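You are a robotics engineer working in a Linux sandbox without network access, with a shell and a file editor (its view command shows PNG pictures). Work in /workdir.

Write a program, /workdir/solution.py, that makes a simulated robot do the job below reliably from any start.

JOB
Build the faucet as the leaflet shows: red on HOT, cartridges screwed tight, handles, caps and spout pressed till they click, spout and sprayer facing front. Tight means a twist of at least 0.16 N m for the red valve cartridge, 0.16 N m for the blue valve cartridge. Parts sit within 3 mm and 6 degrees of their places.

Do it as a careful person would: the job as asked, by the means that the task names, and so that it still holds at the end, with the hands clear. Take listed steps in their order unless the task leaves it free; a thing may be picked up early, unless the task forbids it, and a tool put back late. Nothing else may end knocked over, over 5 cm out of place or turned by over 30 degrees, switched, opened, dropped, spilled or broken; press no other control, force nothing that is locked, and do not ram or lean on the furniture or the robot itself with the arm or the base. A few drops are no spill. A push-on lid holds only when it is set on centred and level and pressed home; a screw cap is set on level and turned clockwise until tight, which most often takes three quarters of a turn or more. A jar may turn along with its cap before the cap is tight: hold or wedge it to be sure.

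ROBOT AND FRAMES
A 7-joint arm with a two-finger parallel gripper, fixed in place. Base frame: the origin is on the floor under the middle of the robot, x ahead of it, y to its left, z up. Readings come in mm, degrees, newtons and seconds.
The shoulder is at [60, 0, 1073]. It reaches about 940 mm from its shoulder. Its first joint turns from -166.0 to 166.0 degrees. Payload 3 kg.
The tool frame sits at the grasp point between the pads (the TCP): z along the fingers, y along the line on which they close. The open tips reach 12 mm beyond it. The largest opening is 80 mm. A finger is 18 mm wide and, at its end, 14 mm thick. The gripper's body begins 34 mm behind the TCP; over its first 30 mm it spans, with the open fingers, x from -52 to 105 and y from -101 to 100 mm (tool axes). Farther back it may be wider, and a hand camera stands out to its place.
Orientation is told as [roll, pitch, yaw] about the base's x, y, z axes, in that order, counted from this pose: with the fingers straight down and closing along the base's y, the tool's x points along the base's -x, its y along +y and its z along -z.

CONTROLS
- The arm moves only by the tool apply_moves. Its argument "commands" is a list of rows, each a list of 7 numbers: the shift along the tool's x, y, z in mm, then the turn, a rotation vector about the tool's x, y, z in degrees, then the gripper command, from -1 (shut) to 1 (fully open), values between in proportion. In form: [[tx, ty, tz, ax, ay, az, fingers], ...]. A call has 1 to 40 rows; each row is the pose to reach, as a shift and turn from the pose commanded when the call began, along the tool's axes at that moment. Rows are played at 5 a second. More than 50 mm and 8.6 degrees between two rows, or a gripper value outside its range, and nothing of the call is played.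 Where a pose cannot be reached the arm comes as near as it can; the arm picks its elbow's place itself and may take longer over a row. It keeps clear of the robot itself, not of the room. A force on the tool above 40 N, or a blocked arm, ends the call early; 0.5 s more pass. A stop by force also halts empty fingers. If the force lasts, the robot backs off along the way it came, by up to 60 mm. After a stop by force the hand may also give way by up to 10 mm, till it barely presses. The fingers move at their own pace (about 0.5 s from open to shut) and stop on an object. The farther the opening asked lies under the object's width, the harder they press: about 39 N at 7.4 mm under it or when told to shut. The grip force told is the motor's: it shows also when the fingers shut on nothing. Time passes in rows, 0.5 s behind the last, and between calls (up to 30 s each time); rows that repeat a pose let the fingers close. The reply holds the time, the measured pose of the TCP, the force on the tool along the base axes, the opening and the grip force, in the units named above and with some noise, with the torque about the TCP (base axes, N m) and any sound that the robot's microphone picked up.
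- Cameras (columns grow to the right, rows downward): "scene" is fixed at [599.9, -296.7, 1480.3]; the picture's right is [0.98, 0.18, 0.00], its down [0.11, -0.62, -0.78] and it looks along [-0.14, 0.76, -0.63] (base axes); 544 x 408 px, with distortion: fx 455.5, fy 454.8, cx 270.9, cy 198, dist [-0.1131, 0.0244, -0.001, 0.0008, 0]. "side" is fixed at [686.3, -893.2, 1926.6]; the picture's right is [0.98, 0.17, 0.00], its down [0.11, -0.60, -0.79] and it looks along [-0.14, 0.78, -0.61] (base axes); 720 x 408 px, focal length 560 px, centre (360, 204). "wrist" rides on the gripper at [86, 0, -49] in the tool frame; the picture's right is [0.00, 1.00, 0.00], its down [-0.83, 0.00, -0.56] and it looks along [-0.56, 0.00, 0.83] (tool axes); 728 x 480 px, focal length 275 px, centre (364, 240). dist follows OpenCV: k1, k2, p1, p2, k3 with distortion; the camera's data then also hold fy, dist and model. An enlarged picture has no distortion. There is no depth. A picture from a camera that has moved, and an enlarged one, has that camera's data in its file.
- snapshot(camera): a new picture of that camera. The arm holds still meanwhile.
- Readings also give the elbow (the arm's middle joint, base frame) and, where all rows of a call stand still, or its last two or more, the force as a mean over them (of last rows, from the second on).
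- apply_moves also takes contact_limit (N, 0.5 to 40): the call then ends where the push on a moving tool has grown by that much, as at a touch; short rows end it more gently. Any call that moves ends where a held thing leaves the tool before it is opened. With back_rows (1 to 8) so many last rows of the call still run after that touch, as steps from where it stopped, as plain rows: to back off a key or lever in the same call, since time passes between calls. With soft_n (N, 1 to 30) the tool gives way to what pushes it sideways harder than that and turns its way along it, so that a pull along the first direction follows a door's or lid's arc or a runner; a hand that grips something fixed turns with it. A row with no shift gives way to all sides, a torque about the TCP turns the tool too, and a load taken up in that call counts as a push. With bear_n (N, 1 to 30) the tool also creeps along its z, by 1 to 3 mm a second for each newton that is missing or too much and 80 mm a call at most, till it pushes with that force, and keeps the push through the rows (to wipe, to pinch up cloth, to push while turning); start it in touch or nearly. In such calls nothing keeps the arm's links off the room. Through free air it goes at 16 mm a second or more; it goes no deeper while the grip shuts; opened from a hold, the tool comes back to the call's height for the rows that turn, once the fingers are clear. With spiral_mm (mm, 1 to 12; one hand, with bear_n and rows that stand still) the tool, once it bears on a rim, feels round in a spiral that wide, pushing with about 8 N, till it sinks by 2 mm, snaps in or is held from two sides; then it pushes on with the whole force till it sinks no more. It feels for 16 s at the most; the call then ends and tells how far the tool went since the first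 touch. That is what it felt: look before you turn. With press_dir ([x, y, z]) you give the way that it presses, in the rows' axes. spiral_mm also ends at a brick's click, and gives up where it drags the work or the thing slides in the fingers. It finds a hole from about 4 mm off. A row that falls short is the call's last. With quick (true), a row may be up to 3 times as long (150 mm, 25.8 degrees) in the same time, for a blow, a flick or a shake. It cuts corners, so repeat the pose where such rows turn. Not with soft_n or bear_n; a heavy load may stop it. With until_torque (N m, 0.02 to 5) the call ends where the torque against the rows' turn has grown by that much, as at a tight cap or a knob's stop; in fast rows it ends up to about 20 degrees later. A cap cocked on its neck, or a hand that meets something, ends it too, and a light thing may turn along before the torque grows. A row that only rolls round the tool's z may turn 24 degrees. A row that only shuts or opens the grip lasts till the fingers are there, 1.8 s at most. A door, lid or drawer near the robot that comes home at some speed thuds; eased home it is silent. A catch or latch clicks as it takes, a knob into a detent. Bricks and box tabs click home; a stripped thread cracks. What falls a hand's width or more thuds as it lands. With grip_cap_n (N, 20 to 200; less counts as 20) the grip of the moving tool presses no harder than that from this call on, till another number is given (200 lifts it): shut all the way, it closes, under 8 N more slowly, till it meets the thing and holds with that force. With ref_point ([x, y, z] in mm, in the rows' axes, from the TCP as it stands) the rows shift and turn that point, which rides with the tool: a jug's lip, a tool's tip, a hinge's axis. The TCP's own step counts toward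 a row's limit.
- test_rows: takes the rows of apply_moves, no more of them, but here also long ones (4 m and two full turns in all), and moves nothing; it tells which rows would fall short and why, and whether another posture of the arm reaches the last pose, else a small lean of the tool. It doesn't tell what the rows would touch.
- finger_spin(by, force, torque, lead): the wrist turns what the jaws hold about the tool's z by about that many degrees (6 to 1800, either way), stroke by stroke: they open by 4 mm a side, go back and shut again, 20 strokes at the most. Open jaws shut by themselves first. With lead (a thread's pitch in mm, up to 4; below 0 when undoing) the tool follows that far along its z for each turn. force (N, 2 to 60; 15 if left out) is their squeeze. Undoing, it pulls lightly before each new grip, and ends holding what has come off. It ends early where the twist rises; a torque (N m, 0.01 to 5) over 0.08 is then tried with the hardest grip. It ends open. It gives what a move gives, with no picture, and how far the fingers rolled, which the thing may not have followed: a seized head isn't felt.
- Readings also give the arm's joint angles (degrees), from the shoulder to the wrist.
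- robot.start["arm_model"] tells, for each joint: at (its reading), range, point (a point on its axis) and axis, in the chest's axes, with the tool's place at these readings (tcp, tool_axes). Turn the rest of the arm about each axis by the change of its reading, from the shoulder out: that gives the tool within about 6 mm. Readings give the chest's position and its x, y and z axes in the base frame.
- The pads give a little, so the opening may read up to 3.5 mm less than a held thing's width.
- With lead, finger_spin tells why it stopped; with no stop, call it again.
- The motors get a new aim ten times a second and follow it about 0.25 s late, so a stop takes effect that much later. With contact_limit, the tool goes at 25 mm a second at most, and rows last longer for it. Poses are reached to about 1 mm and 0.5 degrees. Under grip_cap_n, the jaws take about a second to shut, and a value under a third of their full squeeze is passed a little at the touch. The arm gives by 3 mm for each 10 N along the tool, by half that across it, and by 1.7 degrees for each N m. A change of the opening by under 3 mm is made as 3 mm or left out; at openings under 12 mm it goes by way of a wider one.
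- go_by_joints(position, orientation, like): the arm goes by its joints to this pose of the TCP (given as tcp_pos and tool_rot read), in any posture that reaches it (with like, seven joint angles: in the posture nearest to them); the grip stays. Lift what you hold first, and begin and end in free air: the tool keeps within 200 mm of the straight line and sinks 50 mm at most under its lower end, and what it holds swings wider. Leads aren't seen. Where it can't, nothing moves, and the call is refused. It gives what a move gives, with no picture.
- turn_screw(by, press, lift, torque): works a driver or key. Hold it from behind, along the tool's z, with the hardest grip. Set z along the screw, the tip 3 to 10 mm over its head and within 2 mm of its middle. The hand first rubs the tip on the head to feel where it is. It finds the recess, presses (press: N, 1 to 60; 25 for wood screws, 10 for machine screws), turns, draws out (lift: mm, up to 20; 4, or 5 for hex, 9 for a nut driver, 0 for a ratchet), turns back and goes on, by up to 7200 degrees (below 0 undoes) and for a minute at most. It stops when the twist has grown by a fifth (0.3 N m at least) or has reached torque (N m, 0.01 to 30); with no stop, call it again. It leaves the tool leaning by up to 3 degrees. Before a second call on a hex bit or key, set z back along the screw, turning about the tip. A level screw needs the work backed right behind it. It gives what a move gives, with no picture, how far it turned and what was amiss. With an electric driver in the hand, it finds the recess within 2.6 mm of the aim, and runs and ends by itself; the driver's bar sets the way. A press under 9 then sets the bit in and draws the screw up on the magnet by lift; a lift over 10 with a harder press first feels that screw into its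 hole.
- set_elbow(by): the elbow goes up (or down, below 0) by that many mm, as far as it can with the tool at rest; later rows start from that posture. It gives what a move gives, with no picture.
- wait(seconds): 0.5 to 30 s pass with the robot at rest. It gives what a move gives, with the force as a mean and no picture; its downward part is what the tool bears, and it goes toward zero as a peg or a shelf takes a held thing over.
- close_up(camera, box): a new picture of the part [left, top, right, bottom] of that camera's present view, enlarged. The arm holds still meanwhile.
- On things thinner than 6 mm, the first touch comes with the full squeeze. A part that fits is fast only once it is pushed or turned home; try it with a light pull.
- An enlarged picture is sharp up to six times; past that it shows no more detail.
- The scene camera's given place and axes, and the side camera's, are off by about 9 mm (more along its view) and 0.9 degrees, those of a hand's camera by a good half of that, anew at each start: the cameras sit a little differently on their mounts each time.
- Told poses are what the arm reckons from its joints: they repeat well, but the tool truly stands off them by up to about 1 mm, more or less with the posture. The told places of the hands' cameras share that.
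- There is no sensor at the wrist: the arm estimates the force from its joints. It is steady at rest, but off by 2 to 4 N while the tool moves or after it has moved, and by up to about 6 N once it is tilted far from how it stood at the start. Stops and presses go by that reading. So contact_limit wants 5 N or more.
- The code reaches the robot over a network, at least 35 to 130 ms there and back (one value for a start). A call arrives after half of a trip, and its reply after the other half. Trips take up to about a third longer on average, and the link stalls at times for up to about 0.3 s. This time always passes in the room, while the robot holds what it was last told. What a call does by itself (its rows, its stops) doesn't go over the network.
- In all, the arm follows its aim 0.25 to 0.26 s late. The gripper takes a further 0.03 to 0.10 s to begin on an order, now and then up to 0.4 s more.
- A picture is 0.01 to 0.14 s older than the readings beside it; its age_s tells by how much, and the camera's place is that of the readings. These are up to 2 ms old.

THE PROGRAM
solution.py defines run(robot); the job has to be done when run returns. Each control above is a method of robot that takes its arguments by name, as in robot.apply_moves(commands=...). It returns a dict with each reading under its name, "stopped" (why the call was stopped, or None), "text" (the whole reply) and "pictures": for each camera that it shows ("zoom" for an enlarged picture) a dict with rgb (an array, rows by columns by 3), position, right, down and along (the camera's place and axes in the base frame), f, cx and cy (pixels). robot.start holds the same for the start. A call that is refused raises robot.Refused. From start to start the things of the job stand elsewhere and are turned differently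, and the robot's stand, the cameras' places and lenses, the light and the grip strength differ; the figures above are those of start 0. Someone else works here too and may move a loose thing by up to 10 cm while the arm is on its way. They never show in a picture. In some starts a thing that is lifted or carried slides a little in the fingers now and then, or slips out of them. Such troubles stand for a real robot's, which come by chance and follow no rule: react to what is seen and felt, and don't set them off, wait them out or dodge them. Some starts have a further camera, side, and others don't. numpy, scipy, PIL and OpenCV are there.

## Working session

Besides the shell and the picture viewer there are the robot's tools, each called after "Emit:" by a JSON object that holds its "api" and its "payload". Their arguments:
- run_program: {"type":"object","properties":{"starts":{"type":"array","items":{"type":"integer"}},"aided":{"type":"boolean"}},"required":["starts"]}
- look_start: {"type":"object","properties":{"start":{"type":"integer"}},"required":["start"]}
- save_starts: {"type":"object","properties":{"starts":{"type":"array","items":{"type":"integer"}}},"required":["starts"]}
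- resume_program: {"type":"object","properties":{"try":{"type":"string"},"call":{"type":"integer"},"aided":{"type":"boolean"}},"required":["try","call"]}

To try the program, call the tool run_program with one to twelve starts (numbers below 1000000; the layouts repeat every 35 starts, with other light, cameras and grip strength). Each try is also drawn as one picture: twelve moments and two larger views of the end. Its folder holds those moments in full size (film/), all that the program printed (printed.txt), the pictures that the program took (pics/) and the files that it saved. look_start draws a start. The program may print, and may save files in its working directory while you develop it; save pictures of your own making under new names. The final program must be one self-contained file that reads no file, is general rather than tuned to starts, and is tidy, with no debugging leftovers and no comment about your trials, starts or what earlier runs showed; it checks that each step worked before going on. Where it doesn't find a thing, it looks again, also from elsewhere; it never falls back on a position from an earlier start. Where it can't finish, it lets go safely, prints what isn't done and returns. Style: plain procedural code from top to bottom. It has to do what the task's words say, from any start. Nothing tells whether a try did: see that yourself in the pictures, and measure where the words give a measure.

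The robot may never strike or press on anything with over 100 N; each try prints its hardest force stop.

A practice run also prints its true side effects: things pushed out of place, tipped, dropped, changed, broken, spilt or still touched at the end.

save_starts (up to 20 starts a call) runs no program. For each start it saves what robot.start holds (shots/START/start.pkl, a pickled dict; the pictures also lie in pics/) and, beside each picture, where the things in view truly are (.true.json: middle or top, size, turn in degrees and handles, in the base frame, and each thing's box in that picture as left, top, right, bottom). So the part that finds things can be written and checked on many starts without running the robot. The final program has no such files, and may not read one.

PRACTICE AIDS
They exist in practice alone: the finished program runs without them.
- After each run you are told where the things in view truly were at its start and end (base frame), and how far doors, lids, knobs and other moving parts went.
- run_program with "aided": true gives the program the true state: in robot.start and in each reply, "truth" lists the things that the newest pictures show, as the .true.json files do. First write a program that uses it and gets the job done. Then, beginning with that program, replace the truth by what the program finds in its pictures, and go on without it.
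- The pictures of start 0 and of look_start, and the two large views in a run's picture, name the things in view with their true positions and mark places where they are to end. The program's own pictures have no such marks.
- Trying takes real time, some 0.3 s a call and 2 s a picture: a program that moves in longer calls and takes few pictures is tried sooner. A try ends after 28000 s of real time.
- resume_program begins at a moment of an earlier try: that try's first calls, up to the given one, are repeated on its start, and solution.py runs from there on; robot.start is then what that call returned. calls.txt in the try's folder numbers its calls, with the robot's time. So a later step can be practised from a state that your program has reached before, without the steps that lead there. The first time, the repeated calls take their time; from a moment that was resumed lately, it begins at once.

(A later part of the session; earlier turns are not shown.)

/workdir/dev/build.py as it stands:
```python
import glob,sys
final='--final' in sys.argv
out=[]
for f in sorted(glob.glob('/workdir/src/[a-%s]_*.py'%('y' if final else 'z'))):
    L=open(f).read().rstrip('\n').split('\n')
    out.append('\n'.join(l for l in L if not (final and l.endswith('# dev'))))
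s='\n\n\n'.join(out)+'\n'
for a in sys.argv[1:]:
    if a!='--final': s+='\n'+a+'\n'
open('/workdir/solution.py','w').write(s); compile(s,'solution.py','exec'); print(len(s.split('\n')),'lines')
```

Emit:
{"api": "run_program", "payload": {"starts": [146,139,140,141,142,143]}}

```text
start 146: the program ran to its end; ended at 1142 s after 521 calls; force stops 0; side effects: none; picture: runs/050_start146/film.png
truly, at the start (base frame, mm): faucet body middle [531.0, 484.0, 792.0], turned -45.0 degrees; valve cover middle [297.0, 843.0, 770.0], turned 98.0 degrees; valve cover middle [477.0, 280.0, 770.0], turned -157.0 degrees; spout collar middle [247.0, 463.0, 757.0], turned 84.0 degrees; side sprayer middle [808.0, 281.0, 808.0], turned -45.0 degrees; red valve cartridge middle [387.0, 659.0, 767.0], turned -112.0 degrees; red ringed handle middle [283.0, 555.0, 771.0], turned -45.0 degrees; red index cap middle [321.0, 522.0, 759.0], turned 142.0 degrees; blue valve cartridge middle [729.0, 343.0, 778.0], turned -45.0 degrees; blue ringed handle middle [607.0, 251.0, 771.0], turned 160.0 degrees; blue index cap middle [527.0, 311.0, 759.0], turned -45.0 degrees; gooseneck spout middle [296.0, 745.0, 860.0], turned -45.0 degrees
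truly, at the end (base frame, mm): faucet body middle [531.0, 484.0, 792.0], turned -45.0 degrees; valve cover middle [435.0, 580.0, 806.0], turned 162.0 degrees; valve cover middle [576.0, 438.0, 806.0], turned -159.0 degrees; spout collar middle [506.0, 509.0, 797.0], turned -68.0 degrees; side sprayer middle [625.0, 380.0, 830.0], turned -45.0 degrees; red valve cartridge middle [435.0, 580.0, 815.0], turned 173.0 degrees; red ringed handle middle [435.0, 580.0, 844.0], turned -70.0 degrees; red index cap middle [435.0, 580.0, 863.0], turned 137.0 degrees; blue valve cartridge middle [577.0, 438.0, 815.0], turned -6.0 degrees; blue ringed handle middle [577.0, 438.0, 844.0], turned 179.0 degrees; blue index cap middle [577.0, 438.0, 863.0], turned -40.0 degrees; gooseneck spout middle [466.0, 469.0, 916.0], turned -45.0 degrees; gray kit board middle [503.0, 456.0, 763.0], turned -45.0 degrees

start 139: the program ran to its end; ended at 927 s after 446 calls; force stops 0; side effects: none; picture: runs/050_start139/film.png
truly, at the start (base frame, mm): faucet body middle [497.0, -361.0, 792.0], turned 50.0 degrees; valve cover middle [455.0, -124.0, 770.0], turned -70.0 degrees; valve cover middle [292.0, -240.0, 770.0], turned -130.0 degrees; spout collar middle [512.0, -23.0, 758.0], turned 107.0 degrees; side sprayer middle [256.0, -612.0, 808.0], turned -138.0 degrees; red valve cartridge middle [677.0, -213.0, 778.0], turned -138.0 degrees; red ringed handle middle [555.0, -101.0, 771.0], turned -138.0 degrees; red index cap middle [507.0, -156.0, 759.0], turned -32.0 degrees; blue valve cartridge middle [322.0, -536.0, 778.0], turned -138.0 degrees; blue ringed handle middle [222.0, -404.0, 771.0], turned -138.0 degrees; blue index cap middle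 [297.0, -361.0, 759.0], turned -161.0 degrees; gooseneck spout middle [745.0, -123.0, 860.0], turned -138.0 degrees
truly, at the end (base frame, mm): faucet body middle [496.0, -360.0, 792.0], turned 50.0 degrees; valve cover middle [538.0, -310.0, 806.0], turned -80.0 degrees; valve cover middle [409.0, -463.0, 806.0], turned -140.0 degrees; spout collar middle [474.0, -386.0, 797.0], turned -115.0 degrees; side sprayer middle [593.0, -258.0, 830.0], turned 49.0 degrees; red valve cartridge middle [409.0, -463.0, 815.0], turned 143.0 degrees; red ringed handle middle [409.0, -463.0, 844.0], turned -177.0 degrees; red index cap middle [409.0, -463.0, 863.0], turned -68.0 degrees; blue valve cartridge middle [538.0, -310.0, 815.0], turned -76.0 degrees; blue ringed handle middle [538.0, -310.0, 844.0], turned -102.0 degrees; blue index cap middle [538.0, -310.0, 863.0], turned -147.0 degrees; gooseneck spout middle [517.0, -424.0, 916.0], turned 50.0 degrees; gray kit board middle [446.0, -315.0, 763.0], turned -138.0 degrees

start 140: the program ran to its end; ended at 768 s after 386 calls; force stops 0; side effects: none; picture: runs/050_start140/film.png
truly, at the start (base frame, mm): faucet body middle [549.0, 473.0, 792.0], turned -46.0 degrees; valve cover middle [240.0, 472.0, 764.0], turned 133.0 degrees; valve cover middle [477.0, 382.0, 770.0], turned -149.0 degrees; spout collar middle [243.0, 610.0, 761.0], turned 36.0 degrees; side sprayer middle [822.0, 264.0, 808.0], turned -46.0 degrees; red valve cartridge middle [412.0, 674.0, 778.0], turned -46.0 degrees; red ringed handle middle [303.0, 549.0, 771.0], turned -46.0 degrees; red index cap middle [383.0, 455.0, 759.0], turned 20.0 degrees; blue valve cartridge middle [744.0, 327.0, 778.0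], turned -46.0 degrees; blue ringed handle middle [614.0, 224.0, 771.0], turned -46.0 degrees; blue index cap middle [554.0, 258.0, 759.0], turned -126.0 degrees; gooseneck spout middle [320.0, 739.0, 860.0], turned -46.0 degrees
truly, at the end (base frame, mm): faucet body middle [549.0, 472.0, 792.0], turned -46.0 degrees; valve cover middle [594.0, 426.0, 806.0], turned 93.0 degrees; valve cover middle [454.0, 569.0, 806.0], turned -124.0 degrees; spout collar middle [525.0, 497.0, 797.0], turned 61.0 degrees; side sprayer middle [640.0, 366.0, 830.0], turned -46.0 degrees; red valve cartridge middle [455.0, 570.0, 815.0], turned -96.0 degrees; red ringed handle middle [455.0, 570.0, 844.0], turned -56.0 degrees; red index cap middle [455.0, 570.0, 863.0], turned 20.0 degrees; blue valve cartridge middle [594.0, 426.0, 815.0], turned -2.0 degrees; blue ringed handle middle [594.0, 426.0, 844.0], turned -32.0 degrees; blue index cap middle [594.0, 426.0, 863.0], turned -116.0 degrees; gooseneck spout middle [483.0, 459.0, 916.0], turned -46.0 degrees; gray kit board middle [520.0, 445.0, 763.0], turned -46.0 degrees

start 141: the program ran to its end; ended at 888 s after 440 calls; force stops 0; side effects: none; picture: runs/050_start141/film.png
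truly, at the start (base frame, mm): faucet body middle [453.0, -356.0, 792.0], turned -137.0 degrees; valve cover middle [356.0, -201.0, 770.0], turned 132.0 degrees; valve cover middle [109.0, -451.0, 770.0], turned 11.0 degrees; spout collar middle [648.0, -314.0, 761.0], turned -156.0 degrees; side sprayer middle [241.0, -626.0, 808.0], turned -137.0 degrees; red valve cartridge middle [631.0, -221.0, 767.0], turned -165.0 degrees; red ringed handle middle [532.0, -111.0, 771.0], turned -137.0 degrees; red index cap middle [455.0, -183.0, 759.0], turned -137.0 degrees; blue valve cartridge middle [305.0, -549.0, 778.0], turned -137.0 degrees; blue ringed handle middle [203.0, -418.0, 771.0], turned -137.0 degrees; blue index cap middle [274.0, -370.0, 759.0], turned -13.0 degrees; gooseneck spout middle [722.0, -130.0, 860.0], turned -137.0 degrees; gray kit board middle [426.0, -327.0, 763.0], turned -137.0 degrees
truly, at the end (base frame, mm): faucet body middle [453.0, -356.0, 792.0], turned -137.0 degrees; valve cover middle [551.0, -263.0, 806.0], turned 138.0 degrees; valve cover middle [405.0, -400.0, 806.0], turned 36.0 degrees; spout collar middle [478.0, -331.0, 797.0], turned -76.0 degrees; side sprayer middle [345.0, -446.0, 830.0], turned -135.0 degrees; red valve cartridge middle [551.0, -263.0, 815.0], turned 19.0 degrees; red ringed handle middle [551.0, -263.0, 844.0], turned -150.0 degrees; red index cap middle [551.0, -263.0, 863.0], turned -142.0 degrees; blue valve cartridge middle [405.0, -400.0, 815.0], turned -92.0 degrees; blue ringed handle middle [405.0, -400.0, 844.0], turned -117.0 degrees; blue index cap middle [405.0, -400.0, 863.0], turned -19.0 degrees; gooseneck spout middle [439.0, -290.0, 916.0], turned -137.0 degrees; gray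 kit board middle [426.0, -327.0, 763.0], turned -137.0 degrees; faucet leaflet middle [586.0, -639.0, 873.0], turned -130.0 degrees

start 142: the program ran to its end; ended at 817 s after 414 calls; force stops 0; side effects: none; picture: runs/050_start142/film.png
truly, at the start (base frame, mm): faucet body middle [394.0, 472.0, 792.0], turned -46.0 degrees; valve cover middle [298.0, 769.0, 765.0], turned 6.0 degrees; valve cover middle [490.0, 513.0, 770.0], turned 155.0 degrees; spout collar middle [414.0, 622.0, 761.0], turned -9.0 degrees; side sprayer middle [669.0, 265.0, 808.0], turned -46.0 degrees; red valve cartridge middle [255.0, 671.0, 778.0], turned -46.0 degrees; red ringed handle middle [148.0, 545.0, 771.0], turned -46.0 degrees; red index cap middle [199.0, 496.0, 759.0], turned -41.0 degrees; blue valve cartridge middle [591.0, 328.0, 778.0], turned -46.0 degrees; blue ringed handle middle [462.0, 223.0, 771.0], turned -46.0 degrees; blue index cap middle [389.0, 298.0, 759.0], turned -46.0 degrees; gooseneck spout middle [163.0, 736.0, 860.0], turned -46.0 degrees
truly, at the end (base frame, mm): faucet body middle [394.0, 471.0, 792.0], turned -46.0 degrees; valve cover middle [440.0, 425.0, 806.0], turned 64.0 degrees; valve cover middle [300.0, 567.0, 806.0], turned -170.0 degrees; spout collar middle [370.0, 496.0, 797.0], turned 28.0 degrees; side sprayer middle [486.0, 366.0, 830.0], turned -46.0 degrees; red valve cartridge middle [300.0, 568.0, 815.0], turned -96.0 degrees; red ringed handle middle [300.0, 568.0, 844.0], turned -60.0 degrees; red index cap middle [300.0, 568.0, 863.0], turned -46.0 degrees; blue valve cartridge middle [440.0, 424.0, 815.0], turned 2.0 degrees; blue ringed handle middle [440.0, 424.0, 844.0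], turned -26.0 degrees; blue index cap middle [440.0, 424.0, 863.0], turned -43.0 degrees; gooseneck spout middle [329.0, 456.0, 916.0], turned -46.0 degrees; gray kit board middle [366.0, 444.0, 763.0], turned -46.0 degrees

start 143: the program ran to its end; ended at 777 s after 396 calls; force stops 0; side effects: none; picture: runs/050_start143/film.png
truly, at the start (base frame, mm): faucet body middle [446.0, 626.0, 792.0], turned -44.0 degrees; valve cover middle [57.0, 728.0, 770.0], turned -67.0 degrees; valve cover middle [461.0, 231.0, 770.0], turned -83.0 degrees; spout collar middle [106.0, 537.0, 759.0], turned 84.0 degrees; side sprayer middle [689.0, 361.0, 808.0], turned -42.0 degrees; red valve cartridge middle [252.0, 743.0, 778.0], turned -42.0 degrees; red ringed handle middle [152.0, 611.0, 771.0], turned -42.0 degrees; red index cap middle [177.0, 565.0, 759.0], turned -63.0 degrees; blue valve cartridge middle [607.0, 419.0, 778.0], turned -42.0 degrees; blue ringed handle middle [484.0, 308.0, 771.0], turned -42.0 degrees; blue index cap middle [407.0, 378.0, 759.0], turned -42.0 degrees; gooseneck spout middle [157.0, 802.0, 860.0], turned -43.0 degrees
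truly, at the end (base frame, mm): faucet body middle [446.0, 626.0, 792.0], turned -44.0 degrees; valve cover middle [348.0, 719.0, 806.0], turned -57.0 degrees; valve cover middle [493.0, 581.0, 806.0], turned -78.0 degrees; spout collar middle [421.0, 651.0, 797.0], turned -81.0 degrees; side sprayer middle [542.0, 524.0, 830.0], turned -44.0 degrees; red ringed handle middle [348.0, 719.0, 844.0], turned -2.0 degrees; red index cap middle [348.0, 719.0, 863.0], turned -73.0 degrees; blue valve cartridge middle [493.0, 581.0, 815.0], turned 17.0 degrees; blue ringed handle middle [493.0, 581.0, 844.0], turned -22.0 degrees; blue index cap middle [493.0, 581.0, 863.0], turned -37.0 degrees; gooseneck spout middle [381.0, 610.0, 916.0], turned -44.0 degrees; gray kit board middle [376.0, 522.0, 763.0], turned -42.0 degrees
```

```bash
cd /workdir && python3 dev/s.py 50; grep -h '^calibrate' runs/050*/log.txt
```

```text
050_start139 t 927.0 END cpu 82 
  [spout collar -35 L385] v075_inspect 0.78 t29 | plan spout collar c62 lean29 final
  [sprayer 140 L468] THUD | !! the sprayer slipped out of the fingers | SURVEY | v097_inspect 0.80 t92 | plan sprayer c158 lean32 stage
050_start140 t 767.5 END cpu 48 
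  [valve cover 65 L176] v030_inspect 0.69 t20
  [blue handle 65 L258] sunk 13.2/15.6
  [spout -35 L433] hold 4.8/1.1 | sunk 18.5/24.4
050_start141 t 888.2 END cpu 78 
  [red cartridge -135 L40] v001_inspect 0.80 t85 | plan red cartridge c207 lean10 stage | v002_confirm 0.00 t85 | !! the red cartridge is no longer where it was seen | SURVEY | v003_inspect 0.76 t90 | plan red cartridge c222 lean0 stage | v007_inspect 0.82 t90 | plan red cartridge c90 lean45 final
  [spout -35 L484] hold 4.3/0.9
  [sprayer 140 L529] sunk 22.8/25.7 | sunk 23.1/25.7
050_start142 t 816.7 END cpu 67 
  [valve cover 65 L182] v030_inspect 0.79 t23 | room inf 93.35931314816037 | SWING spout -30 93 | v035_inspect 0.72 t24
  [spout collar -35 L413] sunk 22.1/43.5 | borne to 5.4
  [spout -35 L463] hold 4.7/1.7
050_start143 t 777.2 END cpu 43 
  [init] scene 0.0 
  [red handle -135 L222] sunk 12.5/15.6
  [blue cap 65 L352] sunk 5.1/5.5
  [spout collar -35 L401] v075_inspect 0.64 t29
  [spout -35 L440] scene 0.03 | scene 0.03
  [sprayer 140 L484] scene 0.15 | scene 0.15 | sunk 23.4/25.7 | scene 0.14
050_start146 t 1141.6 END cpu 152 
  [red cartridge -135 L41] v001_inspect 0.79 t85 | plan red cartridge c124 lean10 final | sunk 8.6/9.5
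  [valve cover -135 L143] room inf 229.87720014234998 | SWING spout 120 230 | room 289.72554962937204 323.043690806427 | plan valve cover c269 lean60 stage | !! the valve cover slipped out of the fingers | SURVEY | room 284.2731194161429 319.5336848606932 | plan valve cover c274 lean60 stage | v033_confirm 0.37 t0
  [valve cover 65 L277] v043_inspect 0.04 t89 | SURVEY
  [blue handle 65 L377] !! the blue handle slipped out of the fingers | SURVEY
  [spout collar -35 L538] v092_inspect 0.75 t24
  [spout -35 L575] hold 7.1/3.1
  [sprayer 140 L624] scene 0.38 | hold 3.7/2.2 | sunk 24.8/25.7 | hold 4.1/2.3
calibrate [ 496.6 -360.7  752.9] 0.7 [-1.47  3.84 -7.77  0.71  0.33 -0.4 ]
calibrate [549.3 471.4 752. ] 0.73 [ 0.43  2.48  9.07 -0.75 -0.33 -0.25]
calibrate [ 452.4 -355.8  752.3] 0.75 [ 0.26 -2.21  8.69  0.3   0.58 -0.59]
calibrate [395.1 471.6 750.9] 0.67 [-2.6  -5.91  2.4  -0.27  0.23  0.24]
calibrate [446.8 626.3 751.3] 0.67 [ 5.38 -3.72 -1.5   0.52 -0.37  0.31]
calibrate [530.3 483.8 752.8] 0.62 [ -6.8   -0.44 -13.93  -0.35   0.95   0.15]
```

View /workdir/runs/050_start139/film.png

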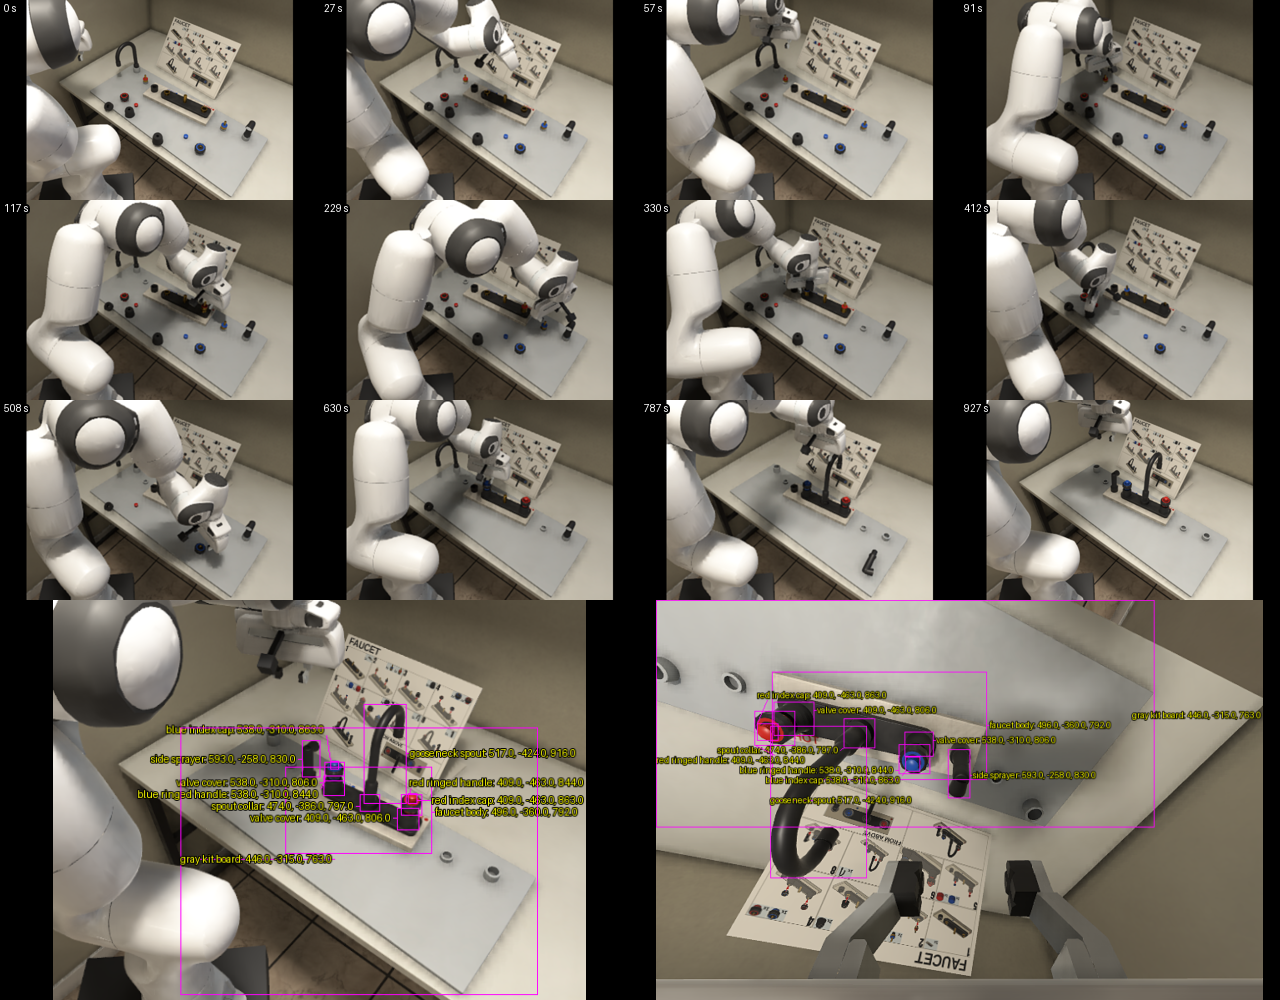

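```bash
cd /workdir && python3 dev/build.py --final && awk 'length>120' solution.py | wc -l; grep -n 'log(\|log_\|# dev\|open(\|truth' solution.py; python3 -m pyflakes solution.py 2>&1 | head; sed -n 1,410p solution.py
```

```text
1814 lines
0
243:    red, green, blue = np.log(rgb + 16).transpose(2, 0, 1)
python3.13: No module named pyflakes
"""Builds the faucet kit: finds the parts with the hand camera, then fits them in the leaflet's order.

Lengths are in mm and angles in degrees. A pose is a pair (position, rotation matrix).
"""
from contextlib import suppress
from itertools import product

import cv2
import numpy as np
from scipy.spatial.transform import Rotation


UP = np.array([0., 0., 1.])

# The tints of surfaces. A PLAIN one shows no edges of its own; a SEAM is where two solids run into each other.
DARK, RED, BLUE, BRASS, PLAIN, SEAM = range(6)


class Trouble(Exception):
    """A step did not come out as it should."""


class Lost(Exception):
    """A thing is nowhere to be seen."""


# ---------------------------------------------------------------- poses

def unit(v):
    return v / (np.linalg.norm(v, axis=-1, keepdims=True) + 1e-12)


def turn(vector):
    return Rotation.from_rotvec(np.array(vector, float), degrees=True).as_matrix()


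def turn_of(rot):
    return Rotation.from_matrix(rot).as_rotvec(degrees=True)


def yawed(angle):
    return turn([0, 0, angle])


def angle_between(a, b):
    return np.degrees(np.arccos(np.clip(unit(a) @ unit(b), -1, 1)))


def swing(a, b):
    """The shortest turn that takes direction a to direction b."""
    axis = np.cross(a, b)
    return turn(angle_between(a, b) * unit(axis if axis.any() else np.cross(a, [1, 2, 3])))


def chain(a, b):
    return a[0] + a[1] @ b[0], a[1] @ b[1]


def inverse(a):
    return -a[1].T @ a[0], a[1].T


def point_of(pose, point):
    return pose[0] + np.array(point, float) @ pose[1].T


def shifted(pose, by):
    return pose[0] + by, pose[1]


def apart(a, b):
    """The distance and the angle between two poses."""
    return np.linalg.norm(a[0] - b[0]), np.linalg.norm(turn_of(a[1].T @ b[1]))


# ---------------------------------------------------------------- shapes of the kit

def solid(profile, at=(0, 0, 0), axis=(0, 0, 1)):
    """A solid of revolution from rows (radius, height, tint of the stretch that follows)."""
    profile = np.array(profile, float)
    low = profile[:, 1].min() - 1
    fill = np.zeros((int((profile[:, 1].max() - low + 2) * 4), int((profile[:, 0].max() + 2) * 4)), np.uint8)
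    cv2.fillPoly(fill, [np.round((profile[:, :2] - [0, low]) * 4).astype(np.int32)], 1)
    drums = [(z0, z1, max(r0, r1)) for (r0, z0, _), (r1, z1, _) in zip(profile, profile[1:]) if z1 > z0 + 0.5]
    return dict(profile=profile, at=np.array(at, float), axes=swing(UP, np.array(axis, float)).T, low=low, drums=drums,
                fill=cv2.erode(fill, np.ones((3, 3), np.uint8)))


def cartridge_shape(tint):
    return [solid([(0, 0, BRASS), (8, 0, BRASS), (8.75, 1, BRASS), (8.75, 14.1, BRASS), (13.45, 14.1, BRASS),
                   (13.45, 25.9, tint), (13.3, 30.6, tint), (4.9, 30.8, BRASS), (4.9, 52.1, BRASS),
                   (3.9, 53.1, BRASS), (0, 53.1, BRASS)])]


def handle_shape(tint):
    return [solid([(0, 0, DARK), (13.6, 0, DARK), (13.6, 0.7, tint), (13.6, 7.3, DARK), (22.1, 14.4, DARK),
                   (22.1, 26.8, DARK), (18.5, 31.4, DARK), (16.5, 31.4, tint), (12.4, 31.4, DARK),
                   (4.1, 31.4, BRASS), (4.1, 38, BRASS), (3.1, 39, BRASS), (0, 39, BRASS)])]


def cap_shape(tint):
    """Its outline is much the same either way up; the rim of the dark socket tells which end is which."""
    socket = [(0, 0, SEAM), (3.4, 0, DARK), (4.8, 0, PLAIN), (5.4, 0, SEAM), (6, 0, tint)]
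    return [solid(socket + [(9.5, 0, tint), (9.5, 11.1, tint), (8.8, 12.1, tint), (7.2, 12.9, tint),
                            (4.2, 13.7, tint), (0, 14, tint)])]


def cover_shape():
    return [solid([(0, 0, DARK), (23.9, 0, DARK), (23.9, 2.5, DARK), (21.45, 6.6, DARK), (21.45, 28.2, DARK),
                   (17.8, 36.3, DARK), (0, 36.3, DARK)])]


def collar_shape():
    return [solid([(0, 0, DARK), (21.9, 0, DARK), (21.9, 17.8, DARK), (0, 17.8, DARK)])]


def arc_point(angle):
    """A point on the middle line of the spout's bend, 0 at the stem and 180 at the nozzle."""
    return np.array([0, 58 * np.cos(np.radians(angle)) - 58, 151 + 58 * np.sin(np.radians(angle))])


def spout_shape():
    stem = solid([(0, 0, DARK), (14.8, 0, DARK), (14.8, 50.7, DARK), (10.1, 54.7, DARK), (10.1, 151, SEAM),
                  (0, 151, SEAM)])
    nozzle = solid([(0, 113, DARK), (12.2, 113, DARK), (12.2, 137, DARK), (10.1, 137, DARK), (10.1, 151, SEAM),
                    (0, 151, SEAM)], (0, -116, 0))
    bend = []
    for angle in range(0, 180, 15):
        chord = arc_point(angle + 15) - arc_point(angle)
        length = np.linalg.norm(chord)
        profile = [(0, 0, SEAM), (10.1, 0, DARK), (10.1, length, SEAM), (0, length, SEAM)]
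        bend.append(solid(profile, arc_point(angle), chord))
    return [stem, nozzle] + bend


def sprayer_shape():
    shaft = solid([(0, 0, DARK), (9.4, 0, DARK), (10.4, 1, DARK), (10.4, 25.7, DARK), (14.7, 25.7, DARK),
                   (14.7, 30.9, DARK), (12.3, 34.7, DARK), (12.9, 102.7, DARK), (10.7, 106.8, DARK), (0, 106.8, DARK)])
    head = solid([(0, 0, DARK), (10.6, 0, DARK), (14.3, 30.3, DARK), (12, 30.3, PLAIN), (0, 30.3, PLAIN)],
                 (0, 2.3, 101.9), (0, -0.962, -0.272))
    return [shaft, head]


def seat_solid(x):
    return solid([(0, 36.3, PLAIN), (13.7, 36.3, BRASS), (13.7, 49.8, BRASS), (13, 50.5, BRASS), (10.4, 50.5, BRASS),
                  (9.7, 49.8, PLAIN), (9.7, 37.3, PLAIN), (0, 37.3, PLAIN)], (x, 0, 0))


def dot_solid(x, tint):
    return solid([(0, 21.3, PLAIN), (6, 21.3, PLAIN), (6, 22.3, PLAIN), (4.9, 22.3, tint), (0, 22.3, tint)],
                 (x, -41.8, 0))


# The body's frame: origin under the middle of its slab, x from HOT to the sprayer's holder, y to its back.
HOT, POST, COLD, HOLDER = -135, -35, 65, 140
BODY = [seat_solid(HOT), seat_solid(COLD),
        solid([(0, 36.3, PLAIN), (7.7, 36.3, BRASS), (7.7, 78.7, BRASS), (6.7, 79.7, BRASS), (0, 79.7, BRASS)],
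              (POST, 0, 0)),
        solid([(0, 22.3, DARK), (18.8, 22.3, DARK), (18.8, 47.3, DARK), (18.1, 48, DARK), (0, 48, DARK)],
              (HOLDER, 0, 0)),
        dot_solid(-166, RED), dot_solid(34, BLUE)]
DECK = [solid([(0, 22.3, DARK), (31, 22.3, DARK), (31, 36.3, DARK), (0, 36.3, DARK)], (x, 0, 0))
        for x in range(HOT, COLD + 1, 25)]


def inside(piece, points):
    q = (points - piece['at']) @ piece['axes'].T
    row = np.clip((q[..., 2] - piece['low']) * 4 + 0.5, 0, piece['fill'].shape[0] - 1).astype(int)
    column = np.minimum(np.hypot(q[..., 0], q[..., 1]) * 4 + 0.5, piece['fill'].shape[1] - 1).astype(int)
    return piece['fill'][row, column] > 0


def skin(shape, inset=0.0, around=8, spacing=12):
    """Points just under a shape's surface, with their tints, but for those that a later solid encloses."""
    rows = np.zeros((0, 4))
    for piece in shape:
        rows = rows[~inside(piece, rows[:, :3])]
        for (r0, z0, tint), (r1, z1, _) in zip(piece['profile'], piece['profile'][1:]):
            length = np.hypot(r1 - r0, z1 - z0)
            for share in np.linspace(0, 1, 2 + int(length / spacing)) if length > 1.5 else []:
                r = max(0, r0 + share * (r1 - r0) - inset * (z1 - z0) / length)
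                z = z0 + share * (z1 - z0) + inset * (r1 - r0) / length
                a = np.arange(around) * 2 * np.pi / around
                ring = np.c_[r * np.cos(a), r * np.sin(a), z + 0 * a] @ piece['axes'] + piece['at']
                rows = np.vstack([rows, np.c_[ring, tint + 0 * a]])
    return np.unique(rows.round(1), axis=0)


def moved(shape, by):
    return [dict(piece, at=piece['at'] + by) for piece in shape]


def plain(shape):
    """The shape as something that hides edges and shows none."""
    return [dict(piece, profile=piece['profile'] * [1, 1, 0] + [0, 0, PLAIN]) for piece in shape]


def make_kind(name, shape, middle, **facts):
    points = np.unique(skin(shape)[:, :3], axis=0)
    return dict(name=name, shape=shape, skin=points, middle=np.array(middle, float),
                size=np.linalg.norm(points - middle, axis=1).max(), **facts)


# rank: when it is searched for; middle: the point to grip; width: across it; stand: the depth of a tall part's stand.
# The heights are those of the part's foot over the kit board: hover to aim from, entry where it first meets its mate,
# rest where it slides to, home where it ends.
def cartridge(name, tint):
    return make_kind(name, cartridge_shape(tint), rank=2, round=True, middle=(0, 0, 24.5), width=27, stem=(43, 10),
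                     hover=63, entry=50.5, rest=41, home=36.5, joint='thread')


def handle(name, tint):
    return make_kind(name, handle_shape(tint), rank=2, round=True, middle=(0, 0, 21), width=44,
                     hover=105, entry=89.6, rest=74, home=72.5, joint='click')


def cap(name, tint):
    return make_kind(name, cap_shape(tint), rank=3, round=True, middle=(0, 0, 6), width=19, stubby=True,
                     hover=123, entry=111.5, rest=106, home=104, joint='click')


COVER = make_kind('valve cover', cover_shape(), rank=4, round=True, middle=(0, 0, 19), width=43,
                  hover=98, entry=67.5, rest=36.2, home=36.2, joint='loose')
COLLAR = make_kind('spout collar', collar_shape(), rank=4, round=True, middle=(0, 0, 9), width=44,
                   hover=94, entry=79.7, rest=36.2, home=36.2, joint='loose')
SPOUT = make_kind('spout', spout_shape(), rank=0, round=False, middle=(0, -40, 140), width=21,
                  hover=92, entry=79.7, rest=55.3, home=54, joint='click', stand=34)
SPRAYER = make_kind('sprayer', sprayer_shape(), rank=1, round=False, middle=(0, 0, 75), width=26,
                    hover=60, entry=48, rest=22.3, home=22.3, joint='loose', stand=20)

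STEPS = [(cartridge('red cartridge', RED), HOT), (cartridge('blue cartridge', BLUE), COLD),
         (COVER, HOT), (COVER, COLD),
         (handle('red handle', RED), HOT), (handle('blue handle', BLUE), COLD),
         (cap('red cap', RED), HOT), (cap('blue cap', BLUE), COLD),
         (COLLAR, POST), (SPOUT, POST), (SPRAYER, HOLDER)]


# ---------------------------------------------------------------- fitting outlines to pictures

def make_view(picture, mount):
    """A picture split into tints. mount is the shared correction (shift, turn) of its camera's told pose."""
    rgb = picture['rgb'].astype(np.float32)
    red, green, blue = np.log(rgb + 16).transpose(2, 0, 1)
    tints = np.dstack([-(red + green + blue) / 3, red - green, blue - red, green - blue])
    return dict(rgb=cv2.GaussianBlur(rgb, (0, 0), 0.6), tints=tints, blurred={}, clear=np.ones(red.shape, np.uint8),
                mount=mount, place=np.array(picture['position'], float), f=picture['f'],
                axes=np.array([picture['right'], picture['down'], picture['along']], float),
                middle=np.array([picture['cx'], picture['cy']]))


def camera(view):
    return view['place'] + view['mount'][:3] @ view['axes'], turn(view['mount'][3:]) @ view['axes']


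def project(view, points):
    eye, axes = camera(view)
    q = (points - eye) @ axes.T
    depth = np.maximum(q[..., 2], 1.0)
    return q[..., :2] / depth[..., None] * view['f'] + view['middle'], depth


def in_sight(view, pixels):
    height, width = view['clear'].shape
    shown = (pixels > 3).all(-1) & (pixels < [width - 4, height - 4]).all(-1)
    shown[shown] = view['clear'][pixels[shown][:, 1].astype(int), pixels[shown][:, 0].astype(int)] > 0
    return shown


def screened(view, groups):
    """The view without what lies behind groups of balls (x, y, z, radius)."""
    clear = view['clear'].copy()
    ring = np.array([yawed(angle)[:2, 0] for angle in range(0, 360, 30)])
    for balls in groups:
        pixels, depth = project(view, balls[:, :3])
        if depth.min() > 20:
            corners = pixels[:, None] + ring * (balls[:, 3] * view['f'] / depth + 2)[:, None, None]
            cv2.fillConvexPoly(clear, cv2.convexHull(corners.reshape(-1, 2).astype(np.int32)), 0)
    return dict(view, clear=clear)


def behind(view, things):
    """The view without what the things hide."""
    groups = [point_of(thing['pose'], skin([piece], spacing=99)[:, :3])
              for thing in things for piece in thing['kind']['shape']]
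    return screened(view, [np.c_[points, np.full(len(points), 2)] for points in groups])


def solid_edges(piece, eye):
    """Rows (point, direction along the edge, direction off the surface, tint) of a solid's rims and silhouettes."""
    eye = piece['axes'] @ (eye - piece['at'])
    corners, tint = piece['profile'][:, :2], piece['profile'][:-1, 2]
    runs = np.diff(corners, axis=0)
    lengths = np.linalg.norm(runs, axis=1)
    runs = runs / lengths[:, None]
    normals = runs[:, ::-1] * [1, -1]
    distance, bearing = np.hypot(eye[0], eye[1]), np.arctan2(eye[1], eye[0])
    rows = []
    for i, (r, z) in enumerate(corners[:-1]):
        if i and r > 0 and SEAM not in tint[i - 1:i + 1]:
            a = np.linspace(0, 2 * np.pi, int(28 + 1.5 * round(r)), endpoint=False)
            c, s, o = np.cos(a), np.sin(a), np.zeros_like(a)
            facing = [normals[k, 0] * (distance * np.cos(a - bearing) - r) + normals[k, 1] * (eye[2] - z) > 0
                      for k in (i - 1, i)]
            convex = runs[i - 1] @ normals[i] > 0
            for k, sign in ((0, 1), (1, -1)):
                out, up = sign * runs[i - 1 + k]
                own, other = tint[i - 1 + k], tint[i - k]
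                shows = facing[k] & np.where(facing[1 - k], own != other and (own != DARK or other == PLAIN), convex)
                rows.append(np.array([r * c, r * s, z + o, -s, c, o, out * c, out * s, up + o, own + o]).T[shows])
        if normals[i, 0] > 0.3 and lengths[i] > 1.9:
            count = max(1, int(lengths[i] / 2 + 0.3))
            rs, zs = (corners[i] + np.outer((np.arange(count) + 0.5) / count * lengths[i], runs[i])).T
            cosine = (rs - normals[i, 1] * (eye[2] - zs) / normals[i, 0]) / distance
            for sign in (1, -1):
                a = bearing + sign * np.arccos(np.clip(cosine, -1, 1))
                c, s, o = np.cos(a), np.sin(a), np.zeros_like(a)
                along, off = ([out * c, out * s, up + o] for out, up in (runs[i], normals[i]))
                rows.append(np.array([rs * c, rs * s, zs, *along, *off, tint[i] + o]).T[abs(cosine) < 1])
    rows = np.vstack(rows)
    rows[:, :9] = (rows[:, :9].reshape(-1, 3, 3) @ piece['axes']).reshape(-1, 9)
    rows[:, :3] += piece['at']
    return rows[rows[:, 9] < PLAIN]


def hidden(shape, points, eye):
    """Which points the shape hides from the eye."""
    steps = np.r_[np.arange(1, 12, 0.75), np.arange(12, 70, 2.5), np.arange(70, 240 if len(shape) > 12 else 0, 6)]
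    rays = points[:, None] + unit(eye - points)[:, None] * steps[:, None]
    return np.any([inside(piece, rays).any(1) for piece in shape], 0)


def outline(shape, pose, view):
    """The shape's visible edge points with their pixels, outward directions, mm per pixel and tints."""
    eye = point_of(inverse(pose), camera(view)[0])
    rows = np.vstack([solid_edges(piece, eye) for piece in shape])
    rows = rows[in_sight(view, project(view, point_of(pose, rows[:, :3]))[0])]
    rows = rows[~hidden(shape, rows[:, :3], eye)]
    points = point_of(pose, rows[:, :3] + 0.05 * np.array([0 * rows[:, :3], rows[:, 3:6], rows[:, 6:9]]))
    (pixels, along, off), depth = project(view, points)
    normals = unit(along - pixels)[:, ::-1] * [1, -1]
    normals *= np.sign((normals * (off - pixels)).sum(1))[:, None]
    return points[0], pixels, normals, depth[0] / view['f'], rows[:, 9].astype(int)


def sample(image, pixels, normals, offsets):
    at = (pixels[:, None] - 0.5 + normals[:, None] * offsets[..., None]).astype(np.float32)
    return cv2.remap(image, at[..., 0], at[..., 1], cv2.INTER_LINEAR, borderMode=cv2.BORDER_REPLICATE)


def find_edges(view, pixels, normals, tint, reach):
    """How many pixels along each normal the tint falls off, and how clearly."""
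    step = max(0.7, reach / 10)
    level = int(round(np.log2(max(step, 1.0))))
    if level not in view['blurred']:
        view['blurred'][level] = cv2.GaussianBlur(view['tints'], (0, 0), 0.7 * 2 ** level)
    count = max(3, int(reach / step))
    offsets = np.arange(-count - 1, count + 2) * step
    each = np.arange(len(pixels))
    values = sample(view['blurred'][level], pixels, normals, np.r_[offsets[0] - step, offsets, offsets[-1] + step])
    drop = values[each, :-2, tint] - values[each, 2:, tint]
    drop = np.where(view.get('glossy', False) & (tint[:, None] == DARK), np.maximum(drop, -0.8 * drop), drop)
    peak = (drop[:, 1:-1] >= drop[:, :-2]) & (drop[:, 1:-1] >= drop[:, 2:])
    merit = np.minimum(drop, 0.25 + 0.2 * drop)[:, 1:-1] * peak * np.exp(-0.7 * (offsets[1:-1] / offsets[-2]) ** 2)
    best = merit.argmax(1) + 1
    shift = offsets[best]
    # Blur shifts an edge in the logarithmic tints, so its exact place is taken from the plain colours.
    for _ in range(2):
        colours = sample(view['rgb'], pixels, normals, shift[:, None] + np.linspace(-2, 2, 9))
        contrast = colours[:, 0] - colours[:, -1]
        share = ((colours - colours[:, -1:]) * contrast[:, None]).sum(2) / ((contrast ** 2).sum(1)[:, None] + 1)
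        shift = shift + 0.5 * (np.clip(share, 0, 1).sum(1) - 4.5)
    return shift, np.clip((drop[each, best] - 0.03) / 0.12, 0, 1) * (merit.max(1) > 0)


def fit(shape, pose, views, slack, reaches, pivot=(0, 0, 0), frame=np.eye(3), mount_slack=(0,) * 6):
    """Moves the pose till the shape's outline lies on the pictures' edges; gives it with the share that matches.

    slack is how unsure the pose is: three shifts and three turns about the pivot, along the frame's axes.
    With mount_slack the mount of the views' camera is fitted too.
    """
    slack = np.r_[slack, mount_slack] + 1e-9
    pivot = np.array(pivot, float)
    centre, rot, gone, score = point_of(pose, pivot), pose[1], np.zeros(12), 0
    for reach in reaches:
        rows = []
        for view in views:
            points, pixels, normals, scale, tint = outline(shape, (centre - rot @ pivot, rot), view)
            if len(points) < 8:
                continue
            shift, trust = find_edges(view, pixels, normals, tint, reach / np.median(scale))
            eye, axes = camera(view)
            seen = np.c_[normals, -(normals * (pixels - view['middle'])).sum(1) / view['f']]
            push = seen @ axes
            rows.append(np.c_[push @ frame, np.radians(np.cross(points - centre, push) @ frame), -seen,
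                              np.radians(np.cross((points - eye) @ axes.T, seen)), shift * scale, trust, scale])
        if not rows:
            return pose, 0
        rows = np.vstack(rows)
        slope, (miss, trust, scale) = rows[:, :12] * slack, rows[:, 12:].T
        step = np.zeros(12)
        for spread in (0.6, 0.6, 0.6, 0.3, 0.3, 0.3, 0.3):
            weight = 4 * trust / (1 + scale ** 2) / (1 + ((miss - slope @ step) / (reach * spread)) ** 2) ** 2
            step = np.linalg.solve((slope.T * weight) @ slope + np.eye(12), (slope.T * weight) @ miss - gone)
        score = np.mean(trust * (abs(miss - slope @ step) < np.hypot(0.5, 0.6 * scale)))
        gone, step = gone + step, step * slack
        centre, rot = centre + frame @ step[:3], turn(frame @ step[3:6]) @ rot
        views[0]['mount'] += step[6:]
    return (centre - rot @ pivot, rot), score
```

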